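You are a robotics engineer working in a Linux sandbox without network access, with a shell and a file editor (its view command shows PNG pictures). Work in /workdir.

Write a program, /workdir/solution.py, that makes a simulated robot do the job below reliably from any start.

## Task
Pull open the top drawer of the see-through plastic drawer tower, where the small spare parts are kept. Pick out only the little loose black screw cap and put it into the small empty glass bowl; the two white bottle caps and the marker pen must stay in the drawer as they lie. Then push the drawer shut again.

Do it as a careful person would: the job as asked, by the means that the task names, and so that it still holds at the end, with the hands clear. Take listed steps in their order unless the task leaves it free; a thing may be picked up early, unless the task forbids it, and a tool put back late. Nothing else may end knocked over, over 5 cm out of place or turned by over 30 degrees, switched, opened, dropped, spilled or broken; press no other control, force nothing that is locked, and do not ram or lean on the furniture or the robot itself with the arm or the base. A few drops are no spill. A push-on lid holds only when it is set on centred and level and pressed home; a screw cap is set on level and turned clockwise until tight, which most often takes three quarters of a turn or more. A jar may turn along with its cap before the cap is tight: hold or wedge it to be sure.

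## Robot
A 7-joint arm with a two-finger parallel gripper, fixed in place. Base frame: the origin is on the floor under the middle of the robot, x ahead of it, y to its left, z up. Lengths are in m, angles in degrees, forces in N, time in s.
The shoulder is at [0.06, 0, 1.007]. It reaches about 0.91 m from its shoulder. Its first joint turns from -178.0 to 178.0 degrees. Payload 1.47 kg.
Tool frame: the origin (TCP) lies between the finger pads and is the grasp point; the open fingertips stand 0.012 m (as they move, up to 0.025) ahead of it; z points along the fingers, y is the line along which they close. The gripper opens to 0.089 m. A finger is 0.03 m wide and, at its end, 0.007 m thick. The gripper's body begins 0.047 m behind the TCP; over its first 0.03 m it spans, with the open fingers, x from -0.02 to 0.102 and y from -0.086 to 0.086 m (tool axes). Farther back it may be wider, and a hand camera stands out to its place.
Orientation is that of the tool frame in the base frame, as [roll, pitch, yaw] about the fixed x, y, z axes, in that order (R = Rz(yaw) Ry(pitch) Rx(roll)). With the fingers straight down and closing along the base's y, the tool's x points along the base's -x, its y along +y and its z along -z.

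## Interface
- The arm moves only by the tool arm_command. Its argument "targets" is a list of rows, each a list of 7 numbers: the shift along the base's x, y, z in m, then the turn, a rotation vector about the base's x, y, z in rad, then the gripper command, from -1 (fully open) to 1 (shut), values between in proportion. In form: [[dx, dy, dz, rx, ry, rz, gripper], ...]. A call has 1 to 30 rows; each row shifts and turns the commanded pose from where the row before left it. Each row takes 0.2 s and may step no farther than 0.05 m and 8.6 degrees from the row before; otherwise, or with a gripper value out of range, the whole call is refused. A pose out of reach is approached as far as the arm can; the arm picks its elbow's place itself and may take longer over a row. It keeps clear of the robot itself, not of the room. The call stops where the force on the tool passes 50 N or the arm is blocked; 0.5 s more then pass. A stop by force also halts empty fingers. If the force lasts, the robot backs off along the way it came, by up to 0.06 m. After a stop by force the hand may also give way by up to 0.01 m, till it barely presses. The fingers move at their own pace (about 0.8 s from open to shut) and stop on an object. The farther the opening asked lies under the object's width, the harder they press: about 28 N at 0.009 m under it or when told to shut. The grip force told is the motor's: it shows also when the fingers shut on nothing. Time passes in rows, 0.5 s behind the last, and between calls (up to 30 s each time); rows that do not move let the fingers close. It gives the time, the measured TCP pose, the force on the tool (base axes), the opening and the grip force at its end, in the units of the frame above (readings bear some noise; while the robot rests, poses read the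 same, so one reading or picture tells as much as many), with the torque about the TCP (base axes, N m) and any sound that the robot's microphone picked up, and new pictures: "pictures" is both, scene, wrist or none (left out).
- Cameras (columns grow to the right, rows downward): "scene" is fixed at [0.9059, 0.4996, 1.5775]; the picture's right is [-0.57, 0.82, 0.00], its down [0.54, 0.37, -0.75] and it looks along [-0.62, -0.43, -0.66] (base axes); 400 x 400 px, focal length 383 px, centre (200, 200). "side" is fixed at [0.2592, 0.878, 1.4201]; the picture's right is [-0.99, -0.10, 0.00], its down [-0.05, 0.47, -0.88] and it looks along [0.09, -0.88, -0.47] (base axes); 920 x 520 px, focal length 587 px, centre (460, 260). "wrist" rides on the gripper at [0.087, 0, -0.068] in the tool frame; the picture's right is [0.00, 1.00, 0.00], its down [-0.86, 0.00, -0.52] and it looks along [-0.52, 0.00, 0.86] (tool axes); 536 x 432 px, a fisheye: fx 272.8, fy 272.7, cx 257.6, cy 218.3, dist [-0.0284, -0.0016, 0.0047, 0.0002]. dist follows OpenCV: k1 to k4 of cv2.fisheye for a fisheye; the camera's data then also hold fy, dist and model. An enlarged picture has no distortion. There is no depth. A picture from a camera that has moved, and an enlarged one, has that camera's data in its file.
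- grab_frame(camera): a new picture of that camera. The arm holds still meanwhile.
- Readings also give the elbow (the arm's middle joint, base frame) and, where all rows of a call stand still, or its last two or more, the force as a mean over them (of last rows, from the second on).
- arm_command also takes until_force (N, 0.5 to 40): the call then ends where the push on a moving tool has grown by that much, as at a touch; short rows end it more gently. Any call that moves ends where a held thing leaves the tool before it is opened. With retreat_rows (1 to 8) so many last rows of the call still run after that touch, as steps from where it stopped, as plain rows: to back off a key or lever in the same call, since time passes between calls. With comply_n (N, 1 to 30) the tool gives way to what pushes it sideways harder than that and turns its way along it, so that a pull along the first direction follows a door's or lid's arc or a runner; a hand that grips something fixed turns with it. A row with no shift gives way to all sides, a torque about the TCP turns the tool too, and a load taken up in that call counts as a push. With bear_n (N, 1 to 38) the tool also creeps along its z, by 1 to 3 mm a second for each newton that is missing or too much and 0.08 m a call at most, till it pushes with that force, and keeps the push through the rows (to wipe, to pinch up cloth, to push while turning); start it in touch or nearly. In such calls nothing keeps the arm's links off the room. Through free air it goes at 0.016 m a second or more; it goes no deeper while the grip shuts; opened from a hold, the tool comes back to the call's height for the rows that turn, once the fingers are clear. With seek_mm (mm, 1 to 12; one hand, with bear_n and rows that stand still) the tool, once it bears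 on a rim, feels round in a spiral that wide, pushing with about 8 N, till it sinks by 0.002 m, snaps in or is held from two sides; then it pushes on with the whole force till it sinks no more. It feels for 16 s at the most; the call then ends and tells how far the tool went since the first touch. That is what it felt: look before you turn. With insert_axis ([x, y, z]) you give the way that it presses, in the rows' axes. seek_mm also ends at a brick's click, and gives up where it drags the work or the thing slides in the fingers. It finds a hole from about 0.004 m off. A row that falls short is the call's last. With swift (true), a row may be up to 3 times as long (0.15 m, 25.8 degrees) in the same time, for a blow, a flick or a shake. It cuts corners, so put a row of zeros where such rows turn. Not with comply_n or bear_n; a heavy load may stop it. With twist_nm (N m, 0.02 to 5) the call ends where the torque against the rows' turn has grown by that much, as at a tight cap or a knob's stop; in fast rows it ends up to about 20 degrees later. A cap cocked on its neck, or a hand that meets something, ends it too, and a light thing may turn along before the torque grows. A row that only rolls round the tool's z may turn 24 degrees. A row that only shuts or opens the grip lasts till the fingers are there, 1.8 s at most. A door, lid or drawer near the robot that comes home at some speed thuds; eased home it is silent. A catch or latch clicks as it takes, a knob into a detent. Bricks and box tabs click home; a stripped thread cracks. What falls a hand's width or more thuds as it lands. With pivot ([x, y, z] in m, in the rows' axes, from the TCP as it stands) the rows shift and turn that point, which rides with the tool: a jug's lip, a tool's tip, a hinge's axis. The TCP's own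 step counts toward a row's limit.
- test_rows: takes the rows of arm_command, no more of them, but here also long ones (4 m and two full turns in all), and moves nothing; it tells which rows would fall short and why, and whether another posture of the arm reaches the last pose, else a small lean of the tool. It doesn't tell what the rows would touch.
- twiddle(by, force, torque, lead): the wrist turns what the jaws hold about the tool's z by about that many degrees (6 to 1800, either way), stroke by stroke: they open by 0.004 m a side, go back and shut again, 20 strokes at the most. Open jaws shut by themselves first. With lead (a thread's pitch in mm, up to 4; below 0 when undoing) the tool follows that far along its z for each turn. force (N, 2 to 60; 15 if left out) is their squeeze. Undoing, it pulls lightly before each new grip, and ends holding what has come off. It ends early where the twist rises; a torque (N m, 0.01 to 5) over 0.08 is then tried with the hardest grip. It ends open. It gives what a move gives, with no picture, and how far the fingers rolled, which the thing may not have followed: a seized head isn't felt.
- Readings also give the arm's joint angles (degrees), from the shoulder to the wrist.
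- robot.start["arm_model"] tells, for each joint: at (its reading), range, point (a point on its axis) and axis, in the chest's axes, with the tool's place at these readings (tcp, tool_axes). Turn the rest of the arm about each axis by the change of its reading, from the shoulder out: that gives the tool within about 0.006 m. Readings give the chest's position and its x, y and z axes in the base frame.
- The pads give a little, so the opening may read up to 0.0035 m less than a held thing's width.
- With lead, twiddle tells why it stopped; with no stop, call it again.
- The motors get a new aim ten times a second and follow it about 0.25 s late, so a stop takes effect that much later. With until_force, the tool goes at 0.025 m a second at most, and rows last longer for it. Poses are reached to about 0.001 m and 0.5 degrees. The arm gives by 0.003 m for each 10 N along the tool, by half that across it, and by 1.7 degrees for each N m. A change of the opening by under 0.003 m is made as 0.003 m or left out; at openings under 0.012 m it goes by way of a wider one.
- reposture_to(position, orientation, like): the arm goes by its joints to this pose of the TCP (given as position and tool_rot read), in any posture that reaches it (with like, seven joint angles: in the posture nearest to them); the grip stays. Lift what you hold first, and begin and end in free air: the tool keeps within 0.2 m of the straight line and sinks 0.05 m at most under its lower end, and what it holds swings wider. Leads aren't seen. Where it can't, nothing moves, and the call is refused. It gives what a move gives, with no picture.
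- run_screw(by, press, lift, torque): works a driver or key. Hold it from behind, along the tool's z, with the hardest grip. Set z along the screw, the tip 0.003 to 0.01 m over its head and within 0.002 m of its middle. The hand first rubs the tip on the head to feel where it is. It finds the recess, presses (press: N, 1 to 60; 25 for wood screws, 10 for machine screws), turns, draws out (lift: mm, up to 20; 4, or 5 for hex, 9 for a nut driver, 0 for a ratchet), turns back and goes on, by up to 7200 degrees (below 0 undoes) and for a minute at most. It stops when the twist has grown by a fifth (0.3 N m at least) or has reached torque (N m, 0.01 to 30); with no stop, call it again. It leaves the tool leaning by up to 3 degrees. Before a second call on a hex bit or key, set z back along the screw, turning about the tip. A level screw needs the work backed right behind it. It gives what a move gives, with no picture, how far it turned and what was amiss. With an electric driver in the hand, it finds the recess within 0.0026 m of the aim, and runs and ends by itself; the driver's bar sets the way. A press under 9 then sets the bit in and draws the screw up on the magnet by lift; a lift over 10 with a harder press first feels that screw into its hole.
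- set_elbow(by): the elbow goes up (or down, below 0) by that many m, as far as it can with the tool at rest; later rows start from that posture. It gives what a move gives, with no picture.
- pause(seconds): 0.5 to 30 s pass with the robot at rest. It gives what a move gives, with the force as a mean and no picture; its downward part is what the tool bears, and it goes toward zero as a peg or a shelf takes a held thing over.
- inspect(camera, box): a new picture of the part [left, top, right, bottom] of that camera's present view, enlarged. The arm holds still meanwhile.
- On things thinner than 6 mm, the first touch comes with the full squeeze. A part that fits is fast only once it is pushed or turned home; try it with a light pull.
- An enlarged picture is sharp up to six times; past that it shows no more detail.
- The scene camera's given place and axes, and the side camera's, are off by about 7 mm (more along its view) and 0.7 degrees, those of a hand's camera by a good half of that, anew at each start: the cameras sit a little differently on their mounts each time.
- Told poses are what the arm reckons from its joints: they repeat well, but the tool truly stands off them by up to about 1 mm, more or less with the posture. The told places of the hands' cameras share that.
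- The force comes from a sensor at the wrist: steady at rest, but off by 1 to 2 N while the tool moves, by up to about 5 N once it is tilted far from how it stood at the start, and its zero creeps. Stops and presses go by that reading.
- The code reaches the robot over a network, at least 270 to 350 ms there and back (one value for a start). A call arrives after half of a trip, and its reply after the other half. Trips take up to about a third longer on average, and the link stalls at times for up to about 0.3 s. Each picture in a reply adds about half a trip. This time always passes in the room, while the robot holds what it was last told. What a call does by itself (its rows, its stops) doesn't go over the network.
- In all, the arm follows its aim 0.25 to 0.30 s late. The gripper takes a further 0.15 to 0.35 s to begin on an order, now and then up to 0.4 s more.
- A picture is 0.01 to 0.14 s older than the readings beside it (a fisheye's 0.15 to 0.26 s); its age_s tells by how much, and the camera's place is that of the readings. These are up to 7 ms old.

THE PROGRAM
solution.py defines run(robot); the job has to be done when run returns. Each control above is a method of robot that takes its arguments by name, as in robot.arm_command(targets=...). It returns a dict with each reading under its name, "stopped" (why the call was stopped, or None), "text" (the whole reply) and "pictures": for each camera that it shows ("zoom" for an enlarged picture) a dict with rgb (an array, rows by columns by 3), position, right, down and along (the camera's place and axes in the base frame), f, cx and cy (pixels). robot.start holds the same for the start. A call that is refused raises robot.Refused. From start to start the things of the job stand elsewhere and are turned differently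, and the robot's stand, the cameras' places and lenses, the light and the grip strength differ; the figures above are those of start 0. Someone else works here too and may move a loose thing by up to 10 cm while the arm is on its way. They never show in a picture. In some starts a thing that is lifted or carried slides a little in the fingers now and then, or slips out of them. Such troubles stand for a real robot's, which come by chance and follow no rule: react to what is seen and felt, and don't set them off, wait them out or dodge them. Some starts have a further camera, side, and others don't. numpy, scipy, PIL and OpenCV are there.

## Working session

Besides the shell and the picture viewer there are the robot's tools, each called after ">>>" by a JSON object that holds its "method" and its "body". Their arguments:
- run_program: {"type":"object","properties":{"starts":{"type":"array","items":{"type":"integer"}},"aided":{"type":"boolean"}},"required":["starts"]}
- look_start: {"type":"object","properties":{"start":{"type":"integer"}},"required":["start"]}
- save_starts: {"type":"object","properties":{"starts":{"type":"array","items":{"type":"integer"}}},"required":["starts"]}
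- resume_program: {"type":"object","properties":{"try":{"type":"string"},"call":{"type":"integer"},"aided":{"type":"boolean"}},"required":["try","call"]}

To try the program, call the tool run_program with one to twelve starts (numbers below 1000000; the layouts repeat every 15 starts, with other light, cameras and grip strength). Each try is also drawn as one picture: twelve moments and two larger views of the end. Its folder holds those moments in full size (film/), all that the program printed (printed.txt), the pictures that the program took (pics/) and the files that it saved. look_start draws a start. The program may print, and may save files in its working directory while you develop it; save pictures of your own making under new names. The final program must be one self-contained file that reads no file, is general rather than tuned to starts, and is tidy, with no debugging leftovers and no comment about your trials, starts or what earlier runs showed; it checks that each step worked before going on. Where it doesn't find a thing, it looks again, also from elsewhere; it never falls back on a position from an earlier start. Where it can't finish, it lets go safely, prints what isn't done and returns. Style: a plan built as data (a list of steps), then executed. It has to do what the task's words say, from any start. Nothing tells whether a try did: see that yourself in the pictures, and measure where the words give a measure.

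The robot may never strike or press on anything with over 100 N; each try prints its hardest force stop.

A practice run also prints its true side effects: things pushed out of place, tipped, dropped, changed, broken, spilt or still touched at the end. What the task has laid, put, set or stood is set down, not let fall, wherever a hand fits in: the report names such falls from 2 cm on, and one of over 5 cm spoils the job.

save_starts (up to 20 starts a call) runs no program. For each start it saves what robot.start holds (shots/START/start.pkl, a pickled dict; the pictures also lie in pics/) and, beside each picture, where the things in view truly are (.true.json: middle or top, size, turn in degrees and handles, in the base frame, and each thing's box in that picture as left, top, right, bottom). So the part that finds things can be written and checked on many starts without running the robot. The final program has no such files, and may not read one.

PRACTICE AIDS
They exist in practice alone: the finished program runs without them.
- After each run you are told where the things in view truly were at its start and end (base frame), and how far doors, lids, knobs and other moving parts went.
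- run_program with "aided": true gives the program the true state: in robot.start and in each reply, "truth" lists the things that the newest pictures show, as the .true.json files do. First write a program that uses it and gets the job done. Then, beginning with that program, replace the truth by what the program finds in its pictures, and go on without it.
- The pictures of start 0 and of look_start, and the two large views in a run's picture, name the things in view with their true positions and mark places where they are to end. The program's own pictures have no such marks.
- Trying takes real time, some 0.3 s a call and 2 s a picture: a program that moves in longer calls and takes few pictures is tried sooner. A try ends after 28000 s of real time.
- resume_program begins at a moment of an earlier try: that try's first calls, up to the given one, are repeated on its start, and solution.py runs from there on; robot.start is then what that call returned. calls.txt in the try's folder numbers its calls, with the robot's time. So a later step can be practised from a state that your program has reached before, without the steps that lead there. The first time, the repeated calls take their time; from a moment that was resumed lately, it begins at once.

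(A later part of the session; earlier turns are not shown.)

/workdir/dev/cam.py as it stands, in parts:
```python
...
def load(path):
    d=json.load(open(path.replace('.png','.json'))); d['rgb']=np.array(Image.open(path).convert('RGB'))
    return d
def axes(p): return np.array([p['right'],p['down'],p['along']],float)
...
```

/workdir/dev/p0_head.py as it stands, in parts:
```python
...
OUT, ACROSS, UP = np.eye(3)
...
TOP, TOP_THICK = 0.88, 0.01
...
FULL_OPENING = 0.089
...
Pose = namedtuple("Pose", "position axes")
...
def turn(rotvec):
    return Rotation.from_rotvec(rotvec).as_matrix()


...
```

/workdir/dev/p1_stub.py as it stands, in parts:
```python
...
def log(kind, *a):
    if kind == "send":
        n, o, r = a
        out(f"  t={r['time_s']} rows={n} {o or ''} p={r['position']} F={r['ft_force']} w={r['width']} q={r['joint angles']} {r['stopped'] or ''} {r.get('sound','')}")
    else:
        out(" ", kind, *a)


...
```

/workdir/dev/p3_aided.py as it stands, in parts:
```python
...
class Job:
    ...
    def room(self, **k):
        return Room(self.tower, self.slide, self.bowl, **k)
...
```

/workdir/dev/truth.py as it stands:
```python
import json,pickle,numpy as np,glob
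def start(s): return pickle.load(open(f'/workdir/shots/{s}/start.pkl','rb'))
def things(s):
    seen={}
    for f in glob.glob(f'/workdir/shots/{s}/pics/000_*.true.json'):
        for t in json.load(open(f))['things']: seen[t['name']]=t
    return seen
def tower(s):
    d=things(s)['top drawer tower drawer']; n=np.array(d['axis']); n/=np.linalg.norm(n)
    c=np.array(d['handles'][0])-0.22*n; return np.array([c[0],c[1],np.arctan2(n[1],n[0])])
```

View /tmp/m1.png

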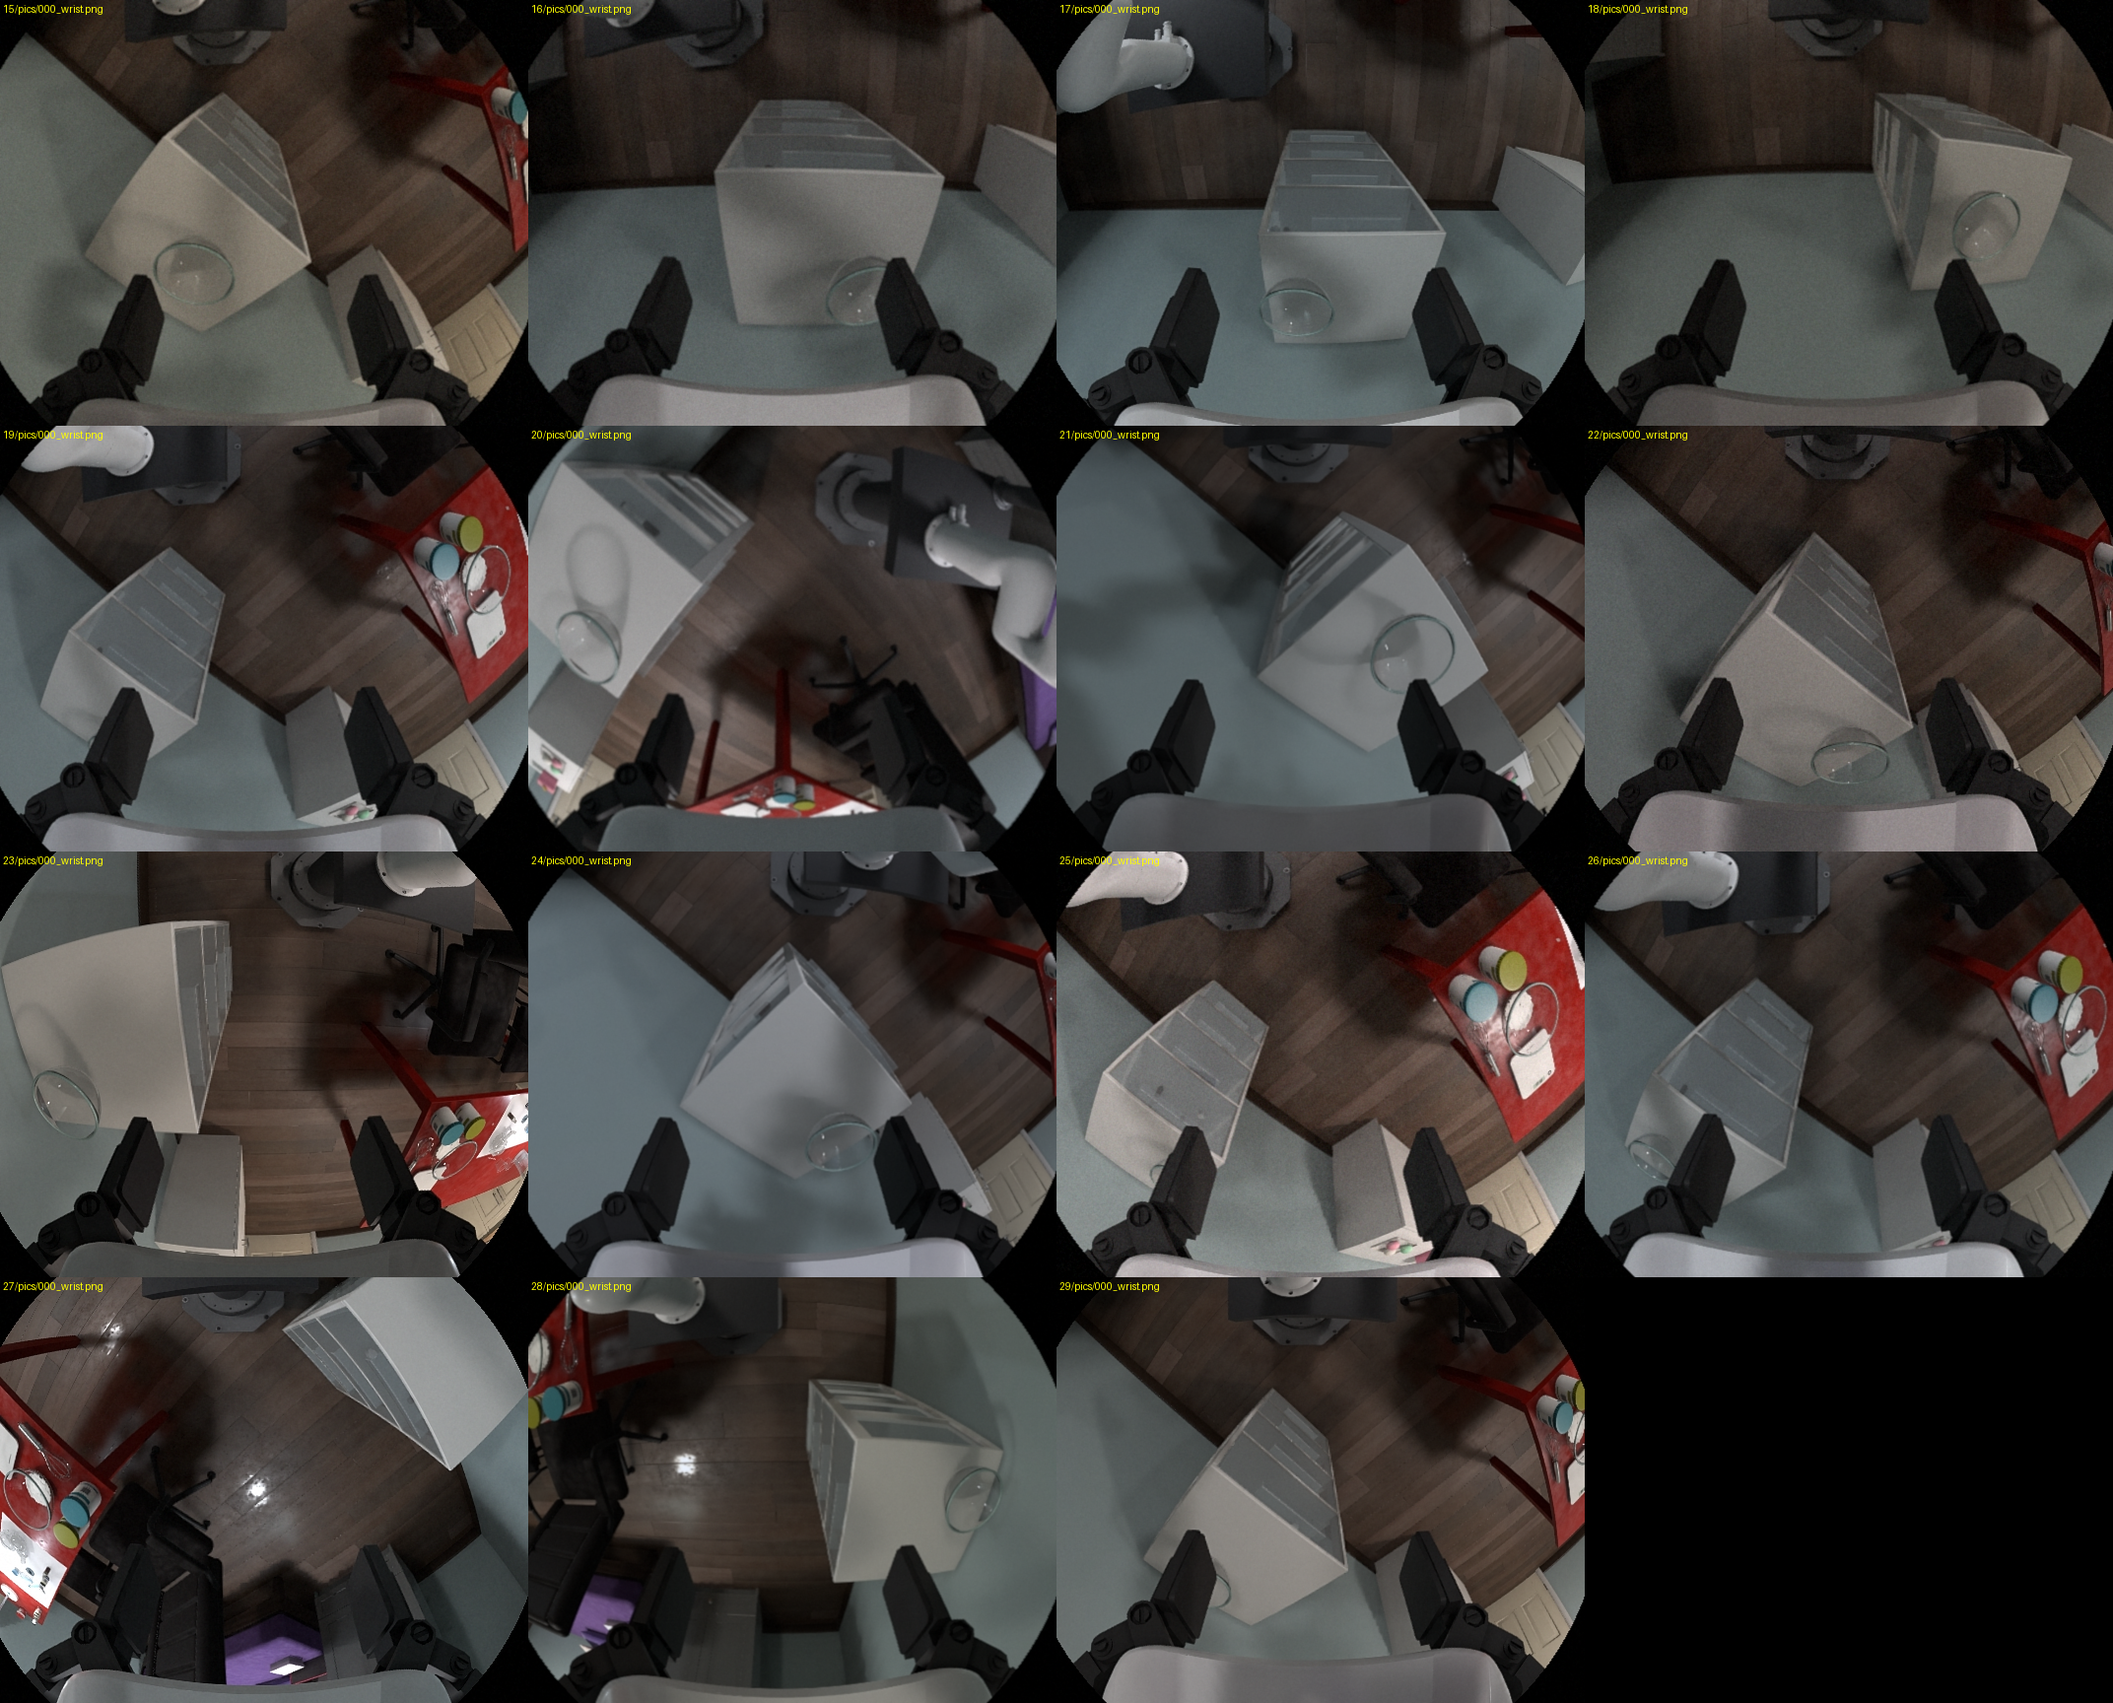

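```bash
cd /workdir && cat > dev/see0.py <<'E'
# ---------------------------------------------------------------------------------------------
# Seeing
# ---------------------------------------------------------------------------------------------

# Outlines (x, y, z) of a finger's pad and of its linkage in the tool frame; y counts from the pad.
FINGER_SHAPES = [
    [(x, y, z) for x in (-0.017, 0.017) for y, z in ((-0.002, 0.026), (0.011, 0.026), (-0.002, -0.045), (0.024, -0.03))],
    [(x, y, z) for x in (-0.017, 0.017) for y, z in ((-0.002, -0.045), (0.03, -0.015), (0.062, -0.055), (0.0, -0.08))]]
BODY_SHAPE = [(x, y, z) for x in (0.026,) for y in (-0.048, 0.048) for z in (-0.056, -0.1)]


class View:
    """A picture, as logarithms of its colours, and the camera that took it."""

    def __init__(self, name, picture, tool=None, opening=FULL_OPENING):
        self.name, self.lens = name, picture
        self.told = Pose(np.array(picture["position"], float),
                         np.column_stack([picture[axis] for axis in ("right", "down", "along")]))
        self.camera = self.told
        self.image = np.log(cv2.GaussianBlur(picture["rgb"].astype(np.float32), (0, 0), 0.8) + 10)
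        hidden = np.zeros(self.image.shape[:2], np.uint8)
        if tool is not None:
            rows, columns = np.indices(hidden.shape)
            hidden[np.hypot(columns - picture["cx"], rows - picture["cy"]) > 1.02 * picture["f"]] = 1
            shapes = [(np.array(shape) + (0, opening / 2, 0)) * (1, side, 1)
                      for shape in FINGER_SHAPES for side in (1, -1)] + [np.array(BODY_SHAPE)]
            for shape in shapes:
                corners = self.pixels(tool.position + shape @ tool.axes.T)
                cv2.fillConvexPoly(hidden, cv2.convexHull(corners.round().astype(np.int32)), 1)
        self.image[hidden > 0] = np.nan

    def remount(self, error):
        """Corrects the camera's place by a shift and a turn in its own axes."""
        self.camera = Pose(self.told.position + self.told.axes @ error[:3],
                           self.told.axes @ turn(error[3:]))

    def pixels(self, points):
        x, y, z = np.moveaxis((points - self.camera.position) @ self.camera.axes, -1, 0)
        if self.lens.get("model") == "fisheye":
            radius = np.maximum(np.hypot(x, y), 1e-9)
            angle = np.minimum(np.arctan2(radius, z), 1.5)
            scale = angle * np.polyval([*self.lens["dist"][::-1], 1], angle ** 2) / radius
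        else:
            scale = 1 / np.maximum(z, 1e-4)
        return np.stack([self.lens["cx"] + self.lens["f"] * x * scale,
                         self.lens["cy"] + self.lens.get("fy", self.lens["f"]) * y * scale], -1)

    def read(self, pixels):
        """The colours at a table of pixels; NaN where the picture shows nothing of the room."""
        return cv2.remap(self.image, pixels.astype(np.float32), None, cv2.INTER_LINEAR,
                         borderValue=(np.nan,) * 3)

    def colours(self, points):
        return self.read(self.pixels(points))


def plane(reach, step, height):
    """A square table of points on a level plane, about the z axis."""
    marks = np.arange(-round(reach / step), round(reach / step) + 1) * step
    x, y = np.meshgrid(marks, marks, indexing="ij")
    return np.stack([x, y, np.full_like(x, height)], -1)
E
cat > dev/t_mask.py <<'E'
import sys,pickle; sys.path.insert(0,'dev')
exec(open('dev/p0_head.py').read()); exec(open('dev/see0.py').read())
from PIL import Image
ims=[]
for r,names in (('008_start8',['front','handle','hover','lifted']),('008_start13',['front','hover','bowl','push']),('006_start3',['front','hover','lifted','placed'])):
    for x in pickle.load(open(f'runs/{r}/views.pkl','rb')):
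        if x['name'] in names:
            op={'front':.089,'handle':.046,'hover':.04,'lifted':.0175,'bowl':.0175,'push':0,'placed':.089}[x['name']]
            v=View('wrist',x['picture'],Pose(*x['tool']),op)
            im=np.clip(x['picture']['rgb']*1.6,0,255).astype(np.uint8); m=np.isnan(v.image[...,0]); im[m,0]=np.clip(im[m,0].astype(int)+70,0,255)
            ims.append(im)
Image.fromarray(np.vstack([np.hstack(ims[i:i+4]) for i in range(0,12,4)])).save('/tmp/m1.png')
E
python dev/t_mask.py
```

```text
(no output)
```

View /tmp/m1.png

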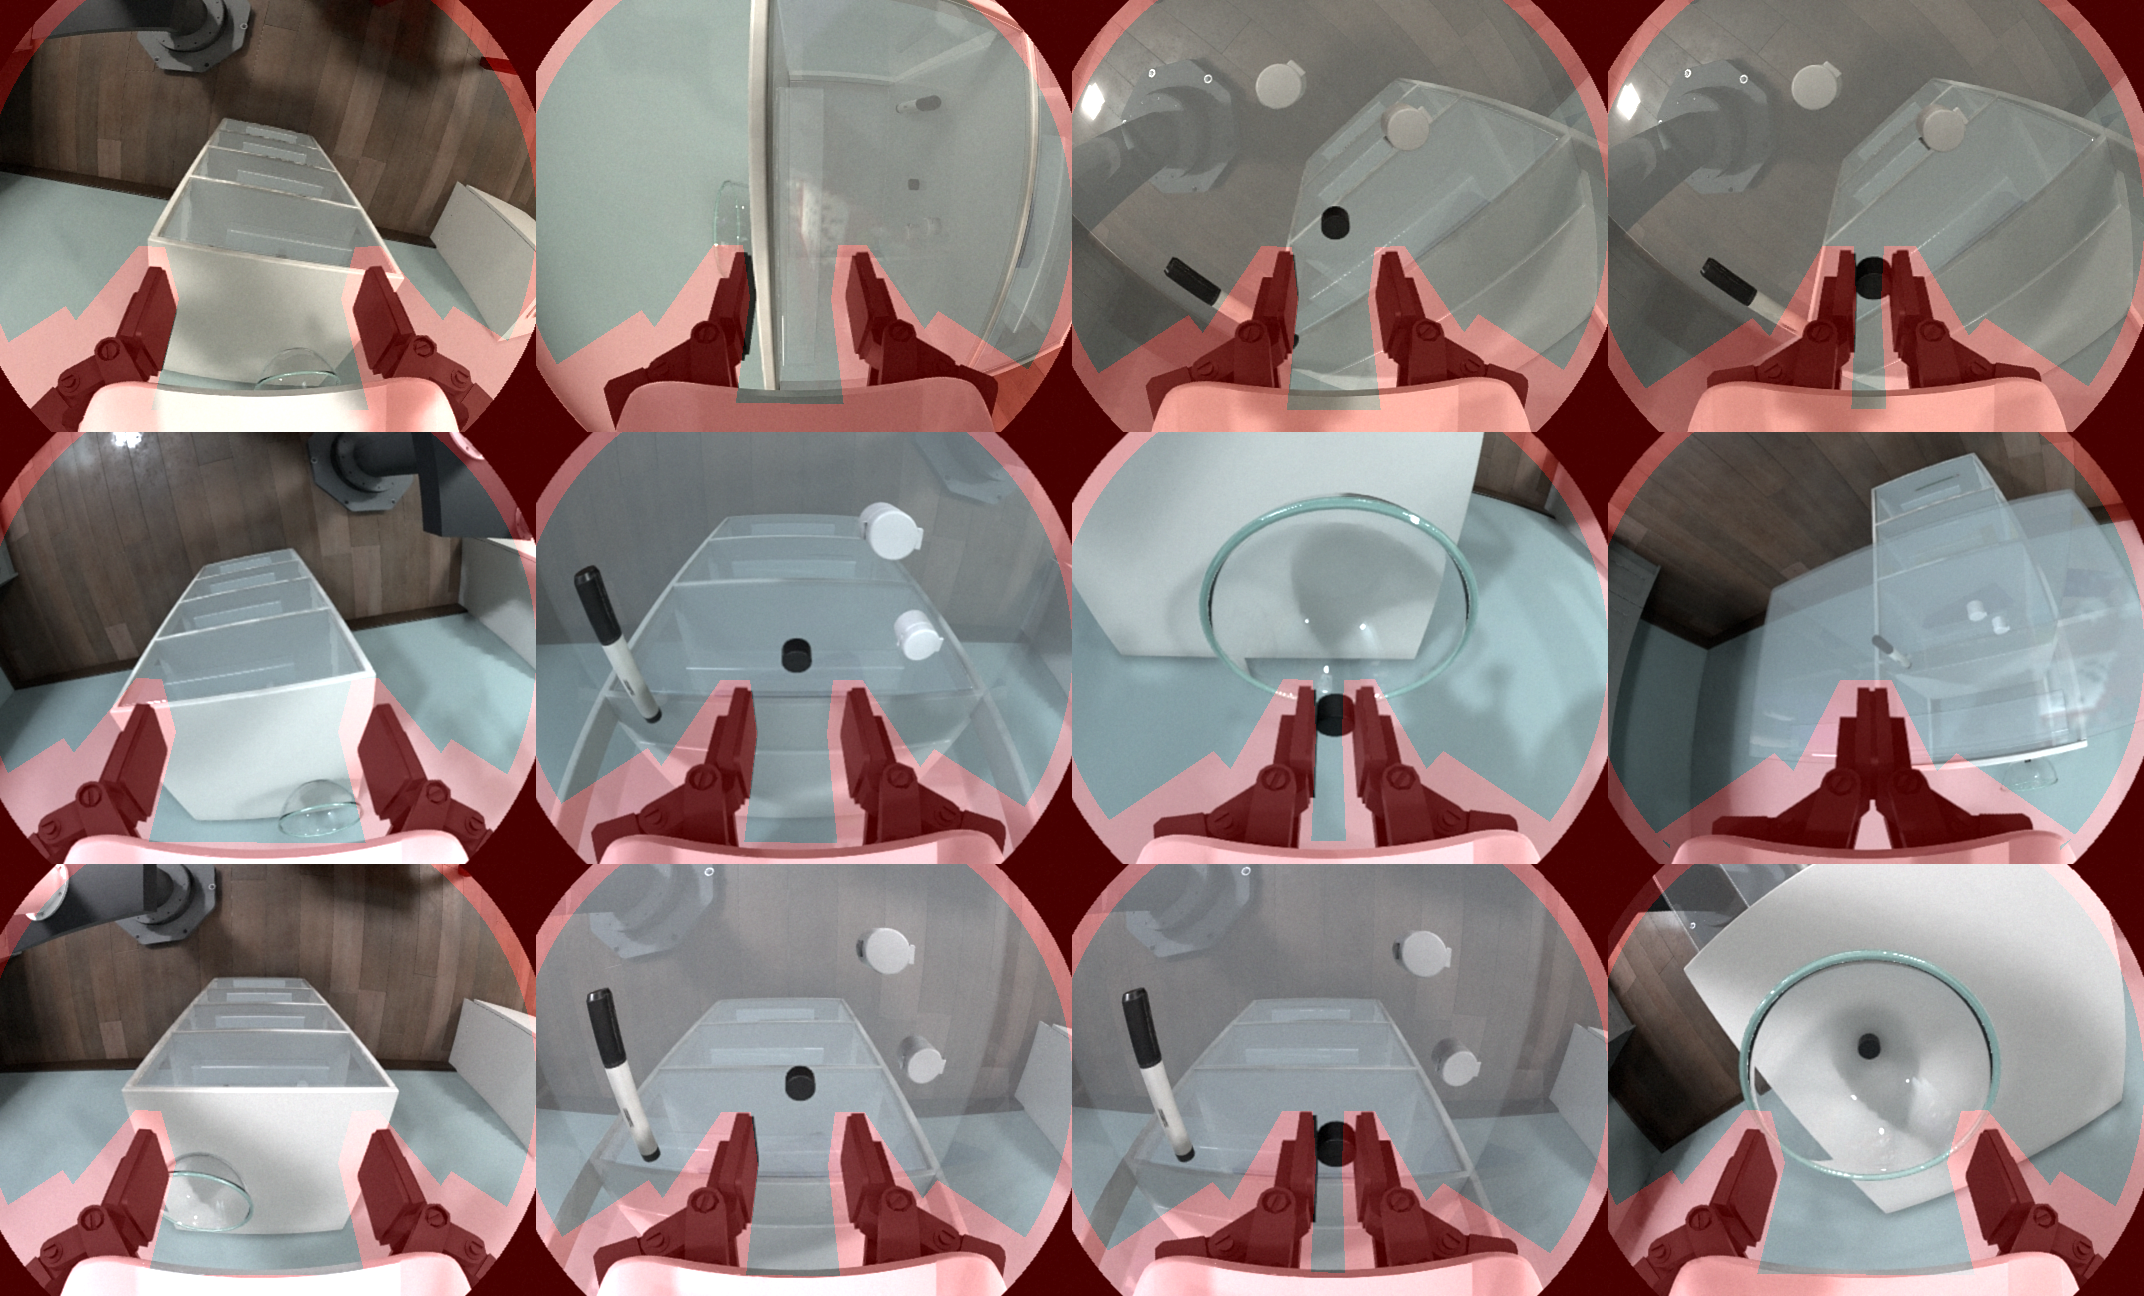

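```bash
cd /workdir && python - <<'E'
s=open('dev/see0.py').read()
a=s.index('# Outlines (x, y, z)'); b=s.index('class View')
s=s[:a]+'''# Corners of what a finger and the gripper's body may hide from the wrist camera, in the tool frame;
# for the finger, y counts from its pad.
FINGER_SHAPE = np.array([(x, y, z) for x in (-0.018, 0.018)
                         for y, z in ((-0.006, 0.027), (0.011, 0.027), (-0.006, -0.07), (0.052, -0.07))])
BODY_SHAPE = np.array([(0.026, y, z) for y in (-0.048, 0.048) for z in (-0.046, -0.1)])


'''+s[b:]
s=s.replace('''            shapes = [(np.array(shape) + (0, opening / 2, 0)) * (1, side, 1)
                      for shape in FINGER_SHAPES for side in (1, -1)] + [np.array(BODY_SHAPE)]
            for shape in shapes:
''','''            finger = FINGER_SHAPE + (0, opening / 2, 0)
            for shape in (finger, finger * (1, -1, 1), BODY_SHAPE):
''').replace('1.02 * picture["f"]','1.07 * picture["f"]')
open('dev/see0.py','w').write(s)
E
python dev/t_mask.py
cat > dev/data.py <<'E'
import sys,pickle; sys.path.insert(0,'/workdir/dev')
import truth
def start_views(s,names=('scene','side','wrist')):
    st=truth.start(s)
    tool=Pose(np.array(st['position']),Rotation.from_euler('xyz',st['tool_rot'],degrees=True).as_matrix())
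    return [View(n,p,tool if n=='wrist' else None) for n,p in st['pictures'].items() if n in names]
OPEN={'front':.089,'oblique':.089,'drawer':.089,'drawer2':.089,'end':.089,'handle':.046,'hover':.04,'low':.04,'lifted':.0175,'bowl':.0175,'push':0,'placed':.089}
RUNS={0:'005_start0',1:'007_start1',2:'006_start2',3:'006_start3',4:'006_start4',5:'007_start5',7:'006_start7',**{i:f'008_start{i}' for i in range(8,15)}}
def run_views(s):
    o={}
    for x in pickle.load(open(f'/workdir/runs/{RUNS[s]}/views.pkl','rb')):
        v=View('wrist',x['picture'],Pose(*x['tool']),OPEN[x['name']]); v.truth=x['truth']; v.tool=Pose(*x['tool']); o.setdefault(x['name'],v)
    return o
def wrap(a,p=2*np.pi): return (a+p/2)%p-p/2
E
cat > dev/see1.py <<'E'
def find_tops(views, count=6):
    """Where a square like the tower's top shows best in the views, as (score, x, y, yaw)."""
    step, span = 0.0078, 25
    table = plane(1.2, step, TOP)
    scores, yaws = [], np.radians(np.arange(0, 90, 3))
    for yaw in yaws:
        points = table @ turn(yaw * UP).T
        score = 0
        for view in views:
            tone = view.colours(points) @ TONE
            for axis in (0, 1):
                rise = np.nan_to_num(np.tanh((np.roll(tone, -1, axis) - np.roll(tone, 1, axis)) / 0.15))
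                rise = ndimage.uniform_filter1d(rise, 2 * span + 1, 1 - axis)
                for sign in (1, -1):
                    side = ndimage.maximum_filter1d(sign * rise, 3, axis)
                    score = score + np.roll(side, sign * -span, axis) * 0 + np.roll(side, sign * span, axis)
        scores.append(score)
    scores = np.array(scores)
    radius = np.linalg.norm(table[..., :2], axis=-1)
    scores[:, (radius < 0.35) | (radius > 1.0)] = 0
    places = np.einsum('kab,ijb->kija', turn(yaws[:, None] * UP), table)
    found = []
    for _ in range(count):
        best = np.unravel_index(scores.argmax(), scores.shape)
        found.append((scores[best], *places[best][:2], yaws[best[0]]))
        scores[np.linalg.norm(places - places[best], axis=-1) < 0.06] = 0
    return found
E
cat > dev/t_top.py <<'E'
import sys,time
for f in ('p0_head','see0','see1','data'): exec(open(f'/workdir/dev/{f}.py').read())
TONE=np.array(eval(sys.argv[1]),np.float32)
names=sys.argv[2].split(',')
for s in range(0,55):
    t0=time.time(); f=find_tops(start_views(s,names),3); T=truth.tower(s)
    e=[(np.hypot(c[1]-T[0],c[2]-T[1]),np.degrees(wrap(c[3]-T[2],np.pi/2))) for c in f]
    print(s,' | '.join(f'{c[0]:.2f} {d:.3f} {a:.0f}' for c,(d,a) in zip(f,e)),f'{time.time()-t0:.1f}s','' if e[0][0]<.03 else 'BAD')
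E
python dev/t_top.py "(1.5,-0.5,0)" scene,wrist
```

```text
0 4.95 0.015 0 | 3.48 0.166 0 | 3.30 0.073 0 1.6s 
1 5.50 0.005 0 | 3.49 0.204 3 | 2.88 0.211 3 1.0s 
2 5.31 0.012 0 | 3.26 0.098 0 | 2.59 0.073 0 0.8s 
3 4.54 0.020 0 | 2.43 0.595 3 | 2.29 0.081 3 0.8s 
4 6.34 0.012 0 | 3.66 0.074 0 | 3.17 0.146 -3 0.9s 
5 6.53 0.011 0 | 3.86 0.073 0 | 3.26 0.052 0 1.1s 
6 6.44 0.001 0 | 3.32 0.141 -3 | 3.21 0.061 -3 1.0s 
7 5.34 0.005 0 | 3.25 0.083 0 | 3.11 0.067 0 0.8s 
8 5.04 0.024 0 | 3.10 0.086 0 | 2.87 0.053 0 1.0s 
9 6.13 0.001 0 | 3.01 0.103 3 | 2.94 0.125 0 0.8s 
10 5.32 0.002 0 | 3.03 0.078 0 | 2.65 0.063 0 0.9s 
11 5.47 0.013 0 | 3.43 0.075 0 | 3.12 0.215 0 1.1s 
12 4.98 0.013 0 | 2.92 0.120 0 | 2.68 0.156 0 0.9s 
13 5.92 0.010 0 | 3.31 0.072 0 | 3.00 0.170 -3 1.4s 
14 6.46 0.013 0 | 3.87 0.074 0 | 3.28 0.238 0 0.9s 
15 6.68 0.018 0 | 4.03 0.080 0 | 4.00 0.213 0 1.2s 
16 6.59 0.013 0 | 3.41 0.058 0 | 3.20 0.106 0 0.9s 
17 5.26 0.013 0 | 3.15 0.106 0 | 2.66 0.968 0 0.9s 
18 5.81 0.005 0 | 3.53 0.168 0 | 3.49 0.068 0 1.0s 
19 4.05 0.028 0 | 2.47 0.709 -3 | 2.41 0.152 0 0.9s 
20 6.32 0.012 0 | 3.22 0.058 0 | 3.19 0.090 0 1.1s 
21 6.91 0.011 0 | 3.81 0.072 0 | 3.47 0.070 0 0.8s 
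22 5.29 0.007 0 | 3.25 0.074 -3 | 3.18 0.152 3 1.1s 
23 6.68 0.011 0 | 3.15 0.181 3 | 3.10 0.054 0 0.9s 
24 5.81 0.010 0 | 3.14 0.133 0 | 2.91 0.077 0 1.0s 
25 4.71 0.010 0 | 2.69 0.086 0 | 2.43 0.063 0 0.8s 
26 4.67 0.011 0 | 2.97 0.183 0 | 2.86 0.098 0 0.8s 
27 5.07 0.010 0 | 3.49 0.073 0 | 2.77 0.460 0 1.0s 
28 5.43 0.010 0 | 3.12 0.059 0 | 2.97 0.067 0 0.8s 
29 6.54 0.012 0 | 3.67 0.061 0 | 3.58 0.098 0 1.0s 
30 5.98 0.018 0 | 3.47 0.135 0 | 2.74 0.069 -3 0.8s 
31 6.36 0.018 0 | 3.54 0.075 0 | 3.41 0.049 0 0.8s 
32 4.70 0.007 0 | 2.82 0.090 0 | 2.82 0.196 3 1.0s 
33 4.24 0.013 0 | 2.68 0.267 3 | 2.58 0.306 3 0.8s 
34 6.03 0.004 0 | 3.42 0.059 0 | 3.01 0.065 -3 1.0s 
35 4.63 0.006 0 | 3.03 0.237 0 | 2.97 0.073 0 0.9s 
36 5.59 0.025 0 | 3.02 0.134 0 | 2.73 0.061 0 0.8s 
37 4.89 0.014 0 | 3.28 0.068 0 | 2.85 0.483 0 0.9s 
38 6.34 0.013 0 | 3.36 0.058 0 | 2.90 0.151 0 0.8s 
39 5.80 0.009 0 | 3.38 0.071 0 | 3.10 0.237 3 0.9s 
40 4.62 0.006 0 | 2.78 0.160 3 | 2.48 0.100 3 0.8s 
41 5.51 0.007 0 | 3.06 0.074 0 | 2.84 0.199 -9 0.9s 
42 5.66 0.010 0 | 4.08 0.112 0 | 3.32 0.190 0 0.9s 
43 5.96 0.015 0 | 3.47 0.090 0 | 3.12 0.110 0 0.8s 
44 5.54 0.028 0 | 2.94 0.157 3 | 2.75 0.091 -3 0.9s 
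45 5.40 0.004 0 | 3.39 0.119 0 | 3.34 0.267 3 0.8s 
46 5.39 0.005 0 | 3.07 0.068 0 | 2.79 1.041 3 0.8s 
47 4.76 0.028 0 | 3.00 0.090 0 | 2.53 0.100 0 0.8s 
48 5.54 0.012 0 | 3.55 0.075 0 | 2.84 0.137 0 0.8s 
49 6.06 0.011 0 | 3.28 0.163 -3 | 3.20 0.083 0 0.9s 
50 5.80 0.007 0 | 3.49 0.058 0 | 3.22 0.065 3 0.8s 
51 5.11 0.009 0 | 3.35 0.079 0 | 2.53 0.062 0 0.8s 
52 6.04 0.051 0 | 4.07 0.013 0 | 4.05 0.285 0 0.8s BAD
53 6.50 0.022 0 | 3.33 0.146 0 | 3.31 0.083 0 0.8s 
54 6.56 0.018 0 | 3.88 0.079 0 | 3.75 0.258 0 0.9s 
```

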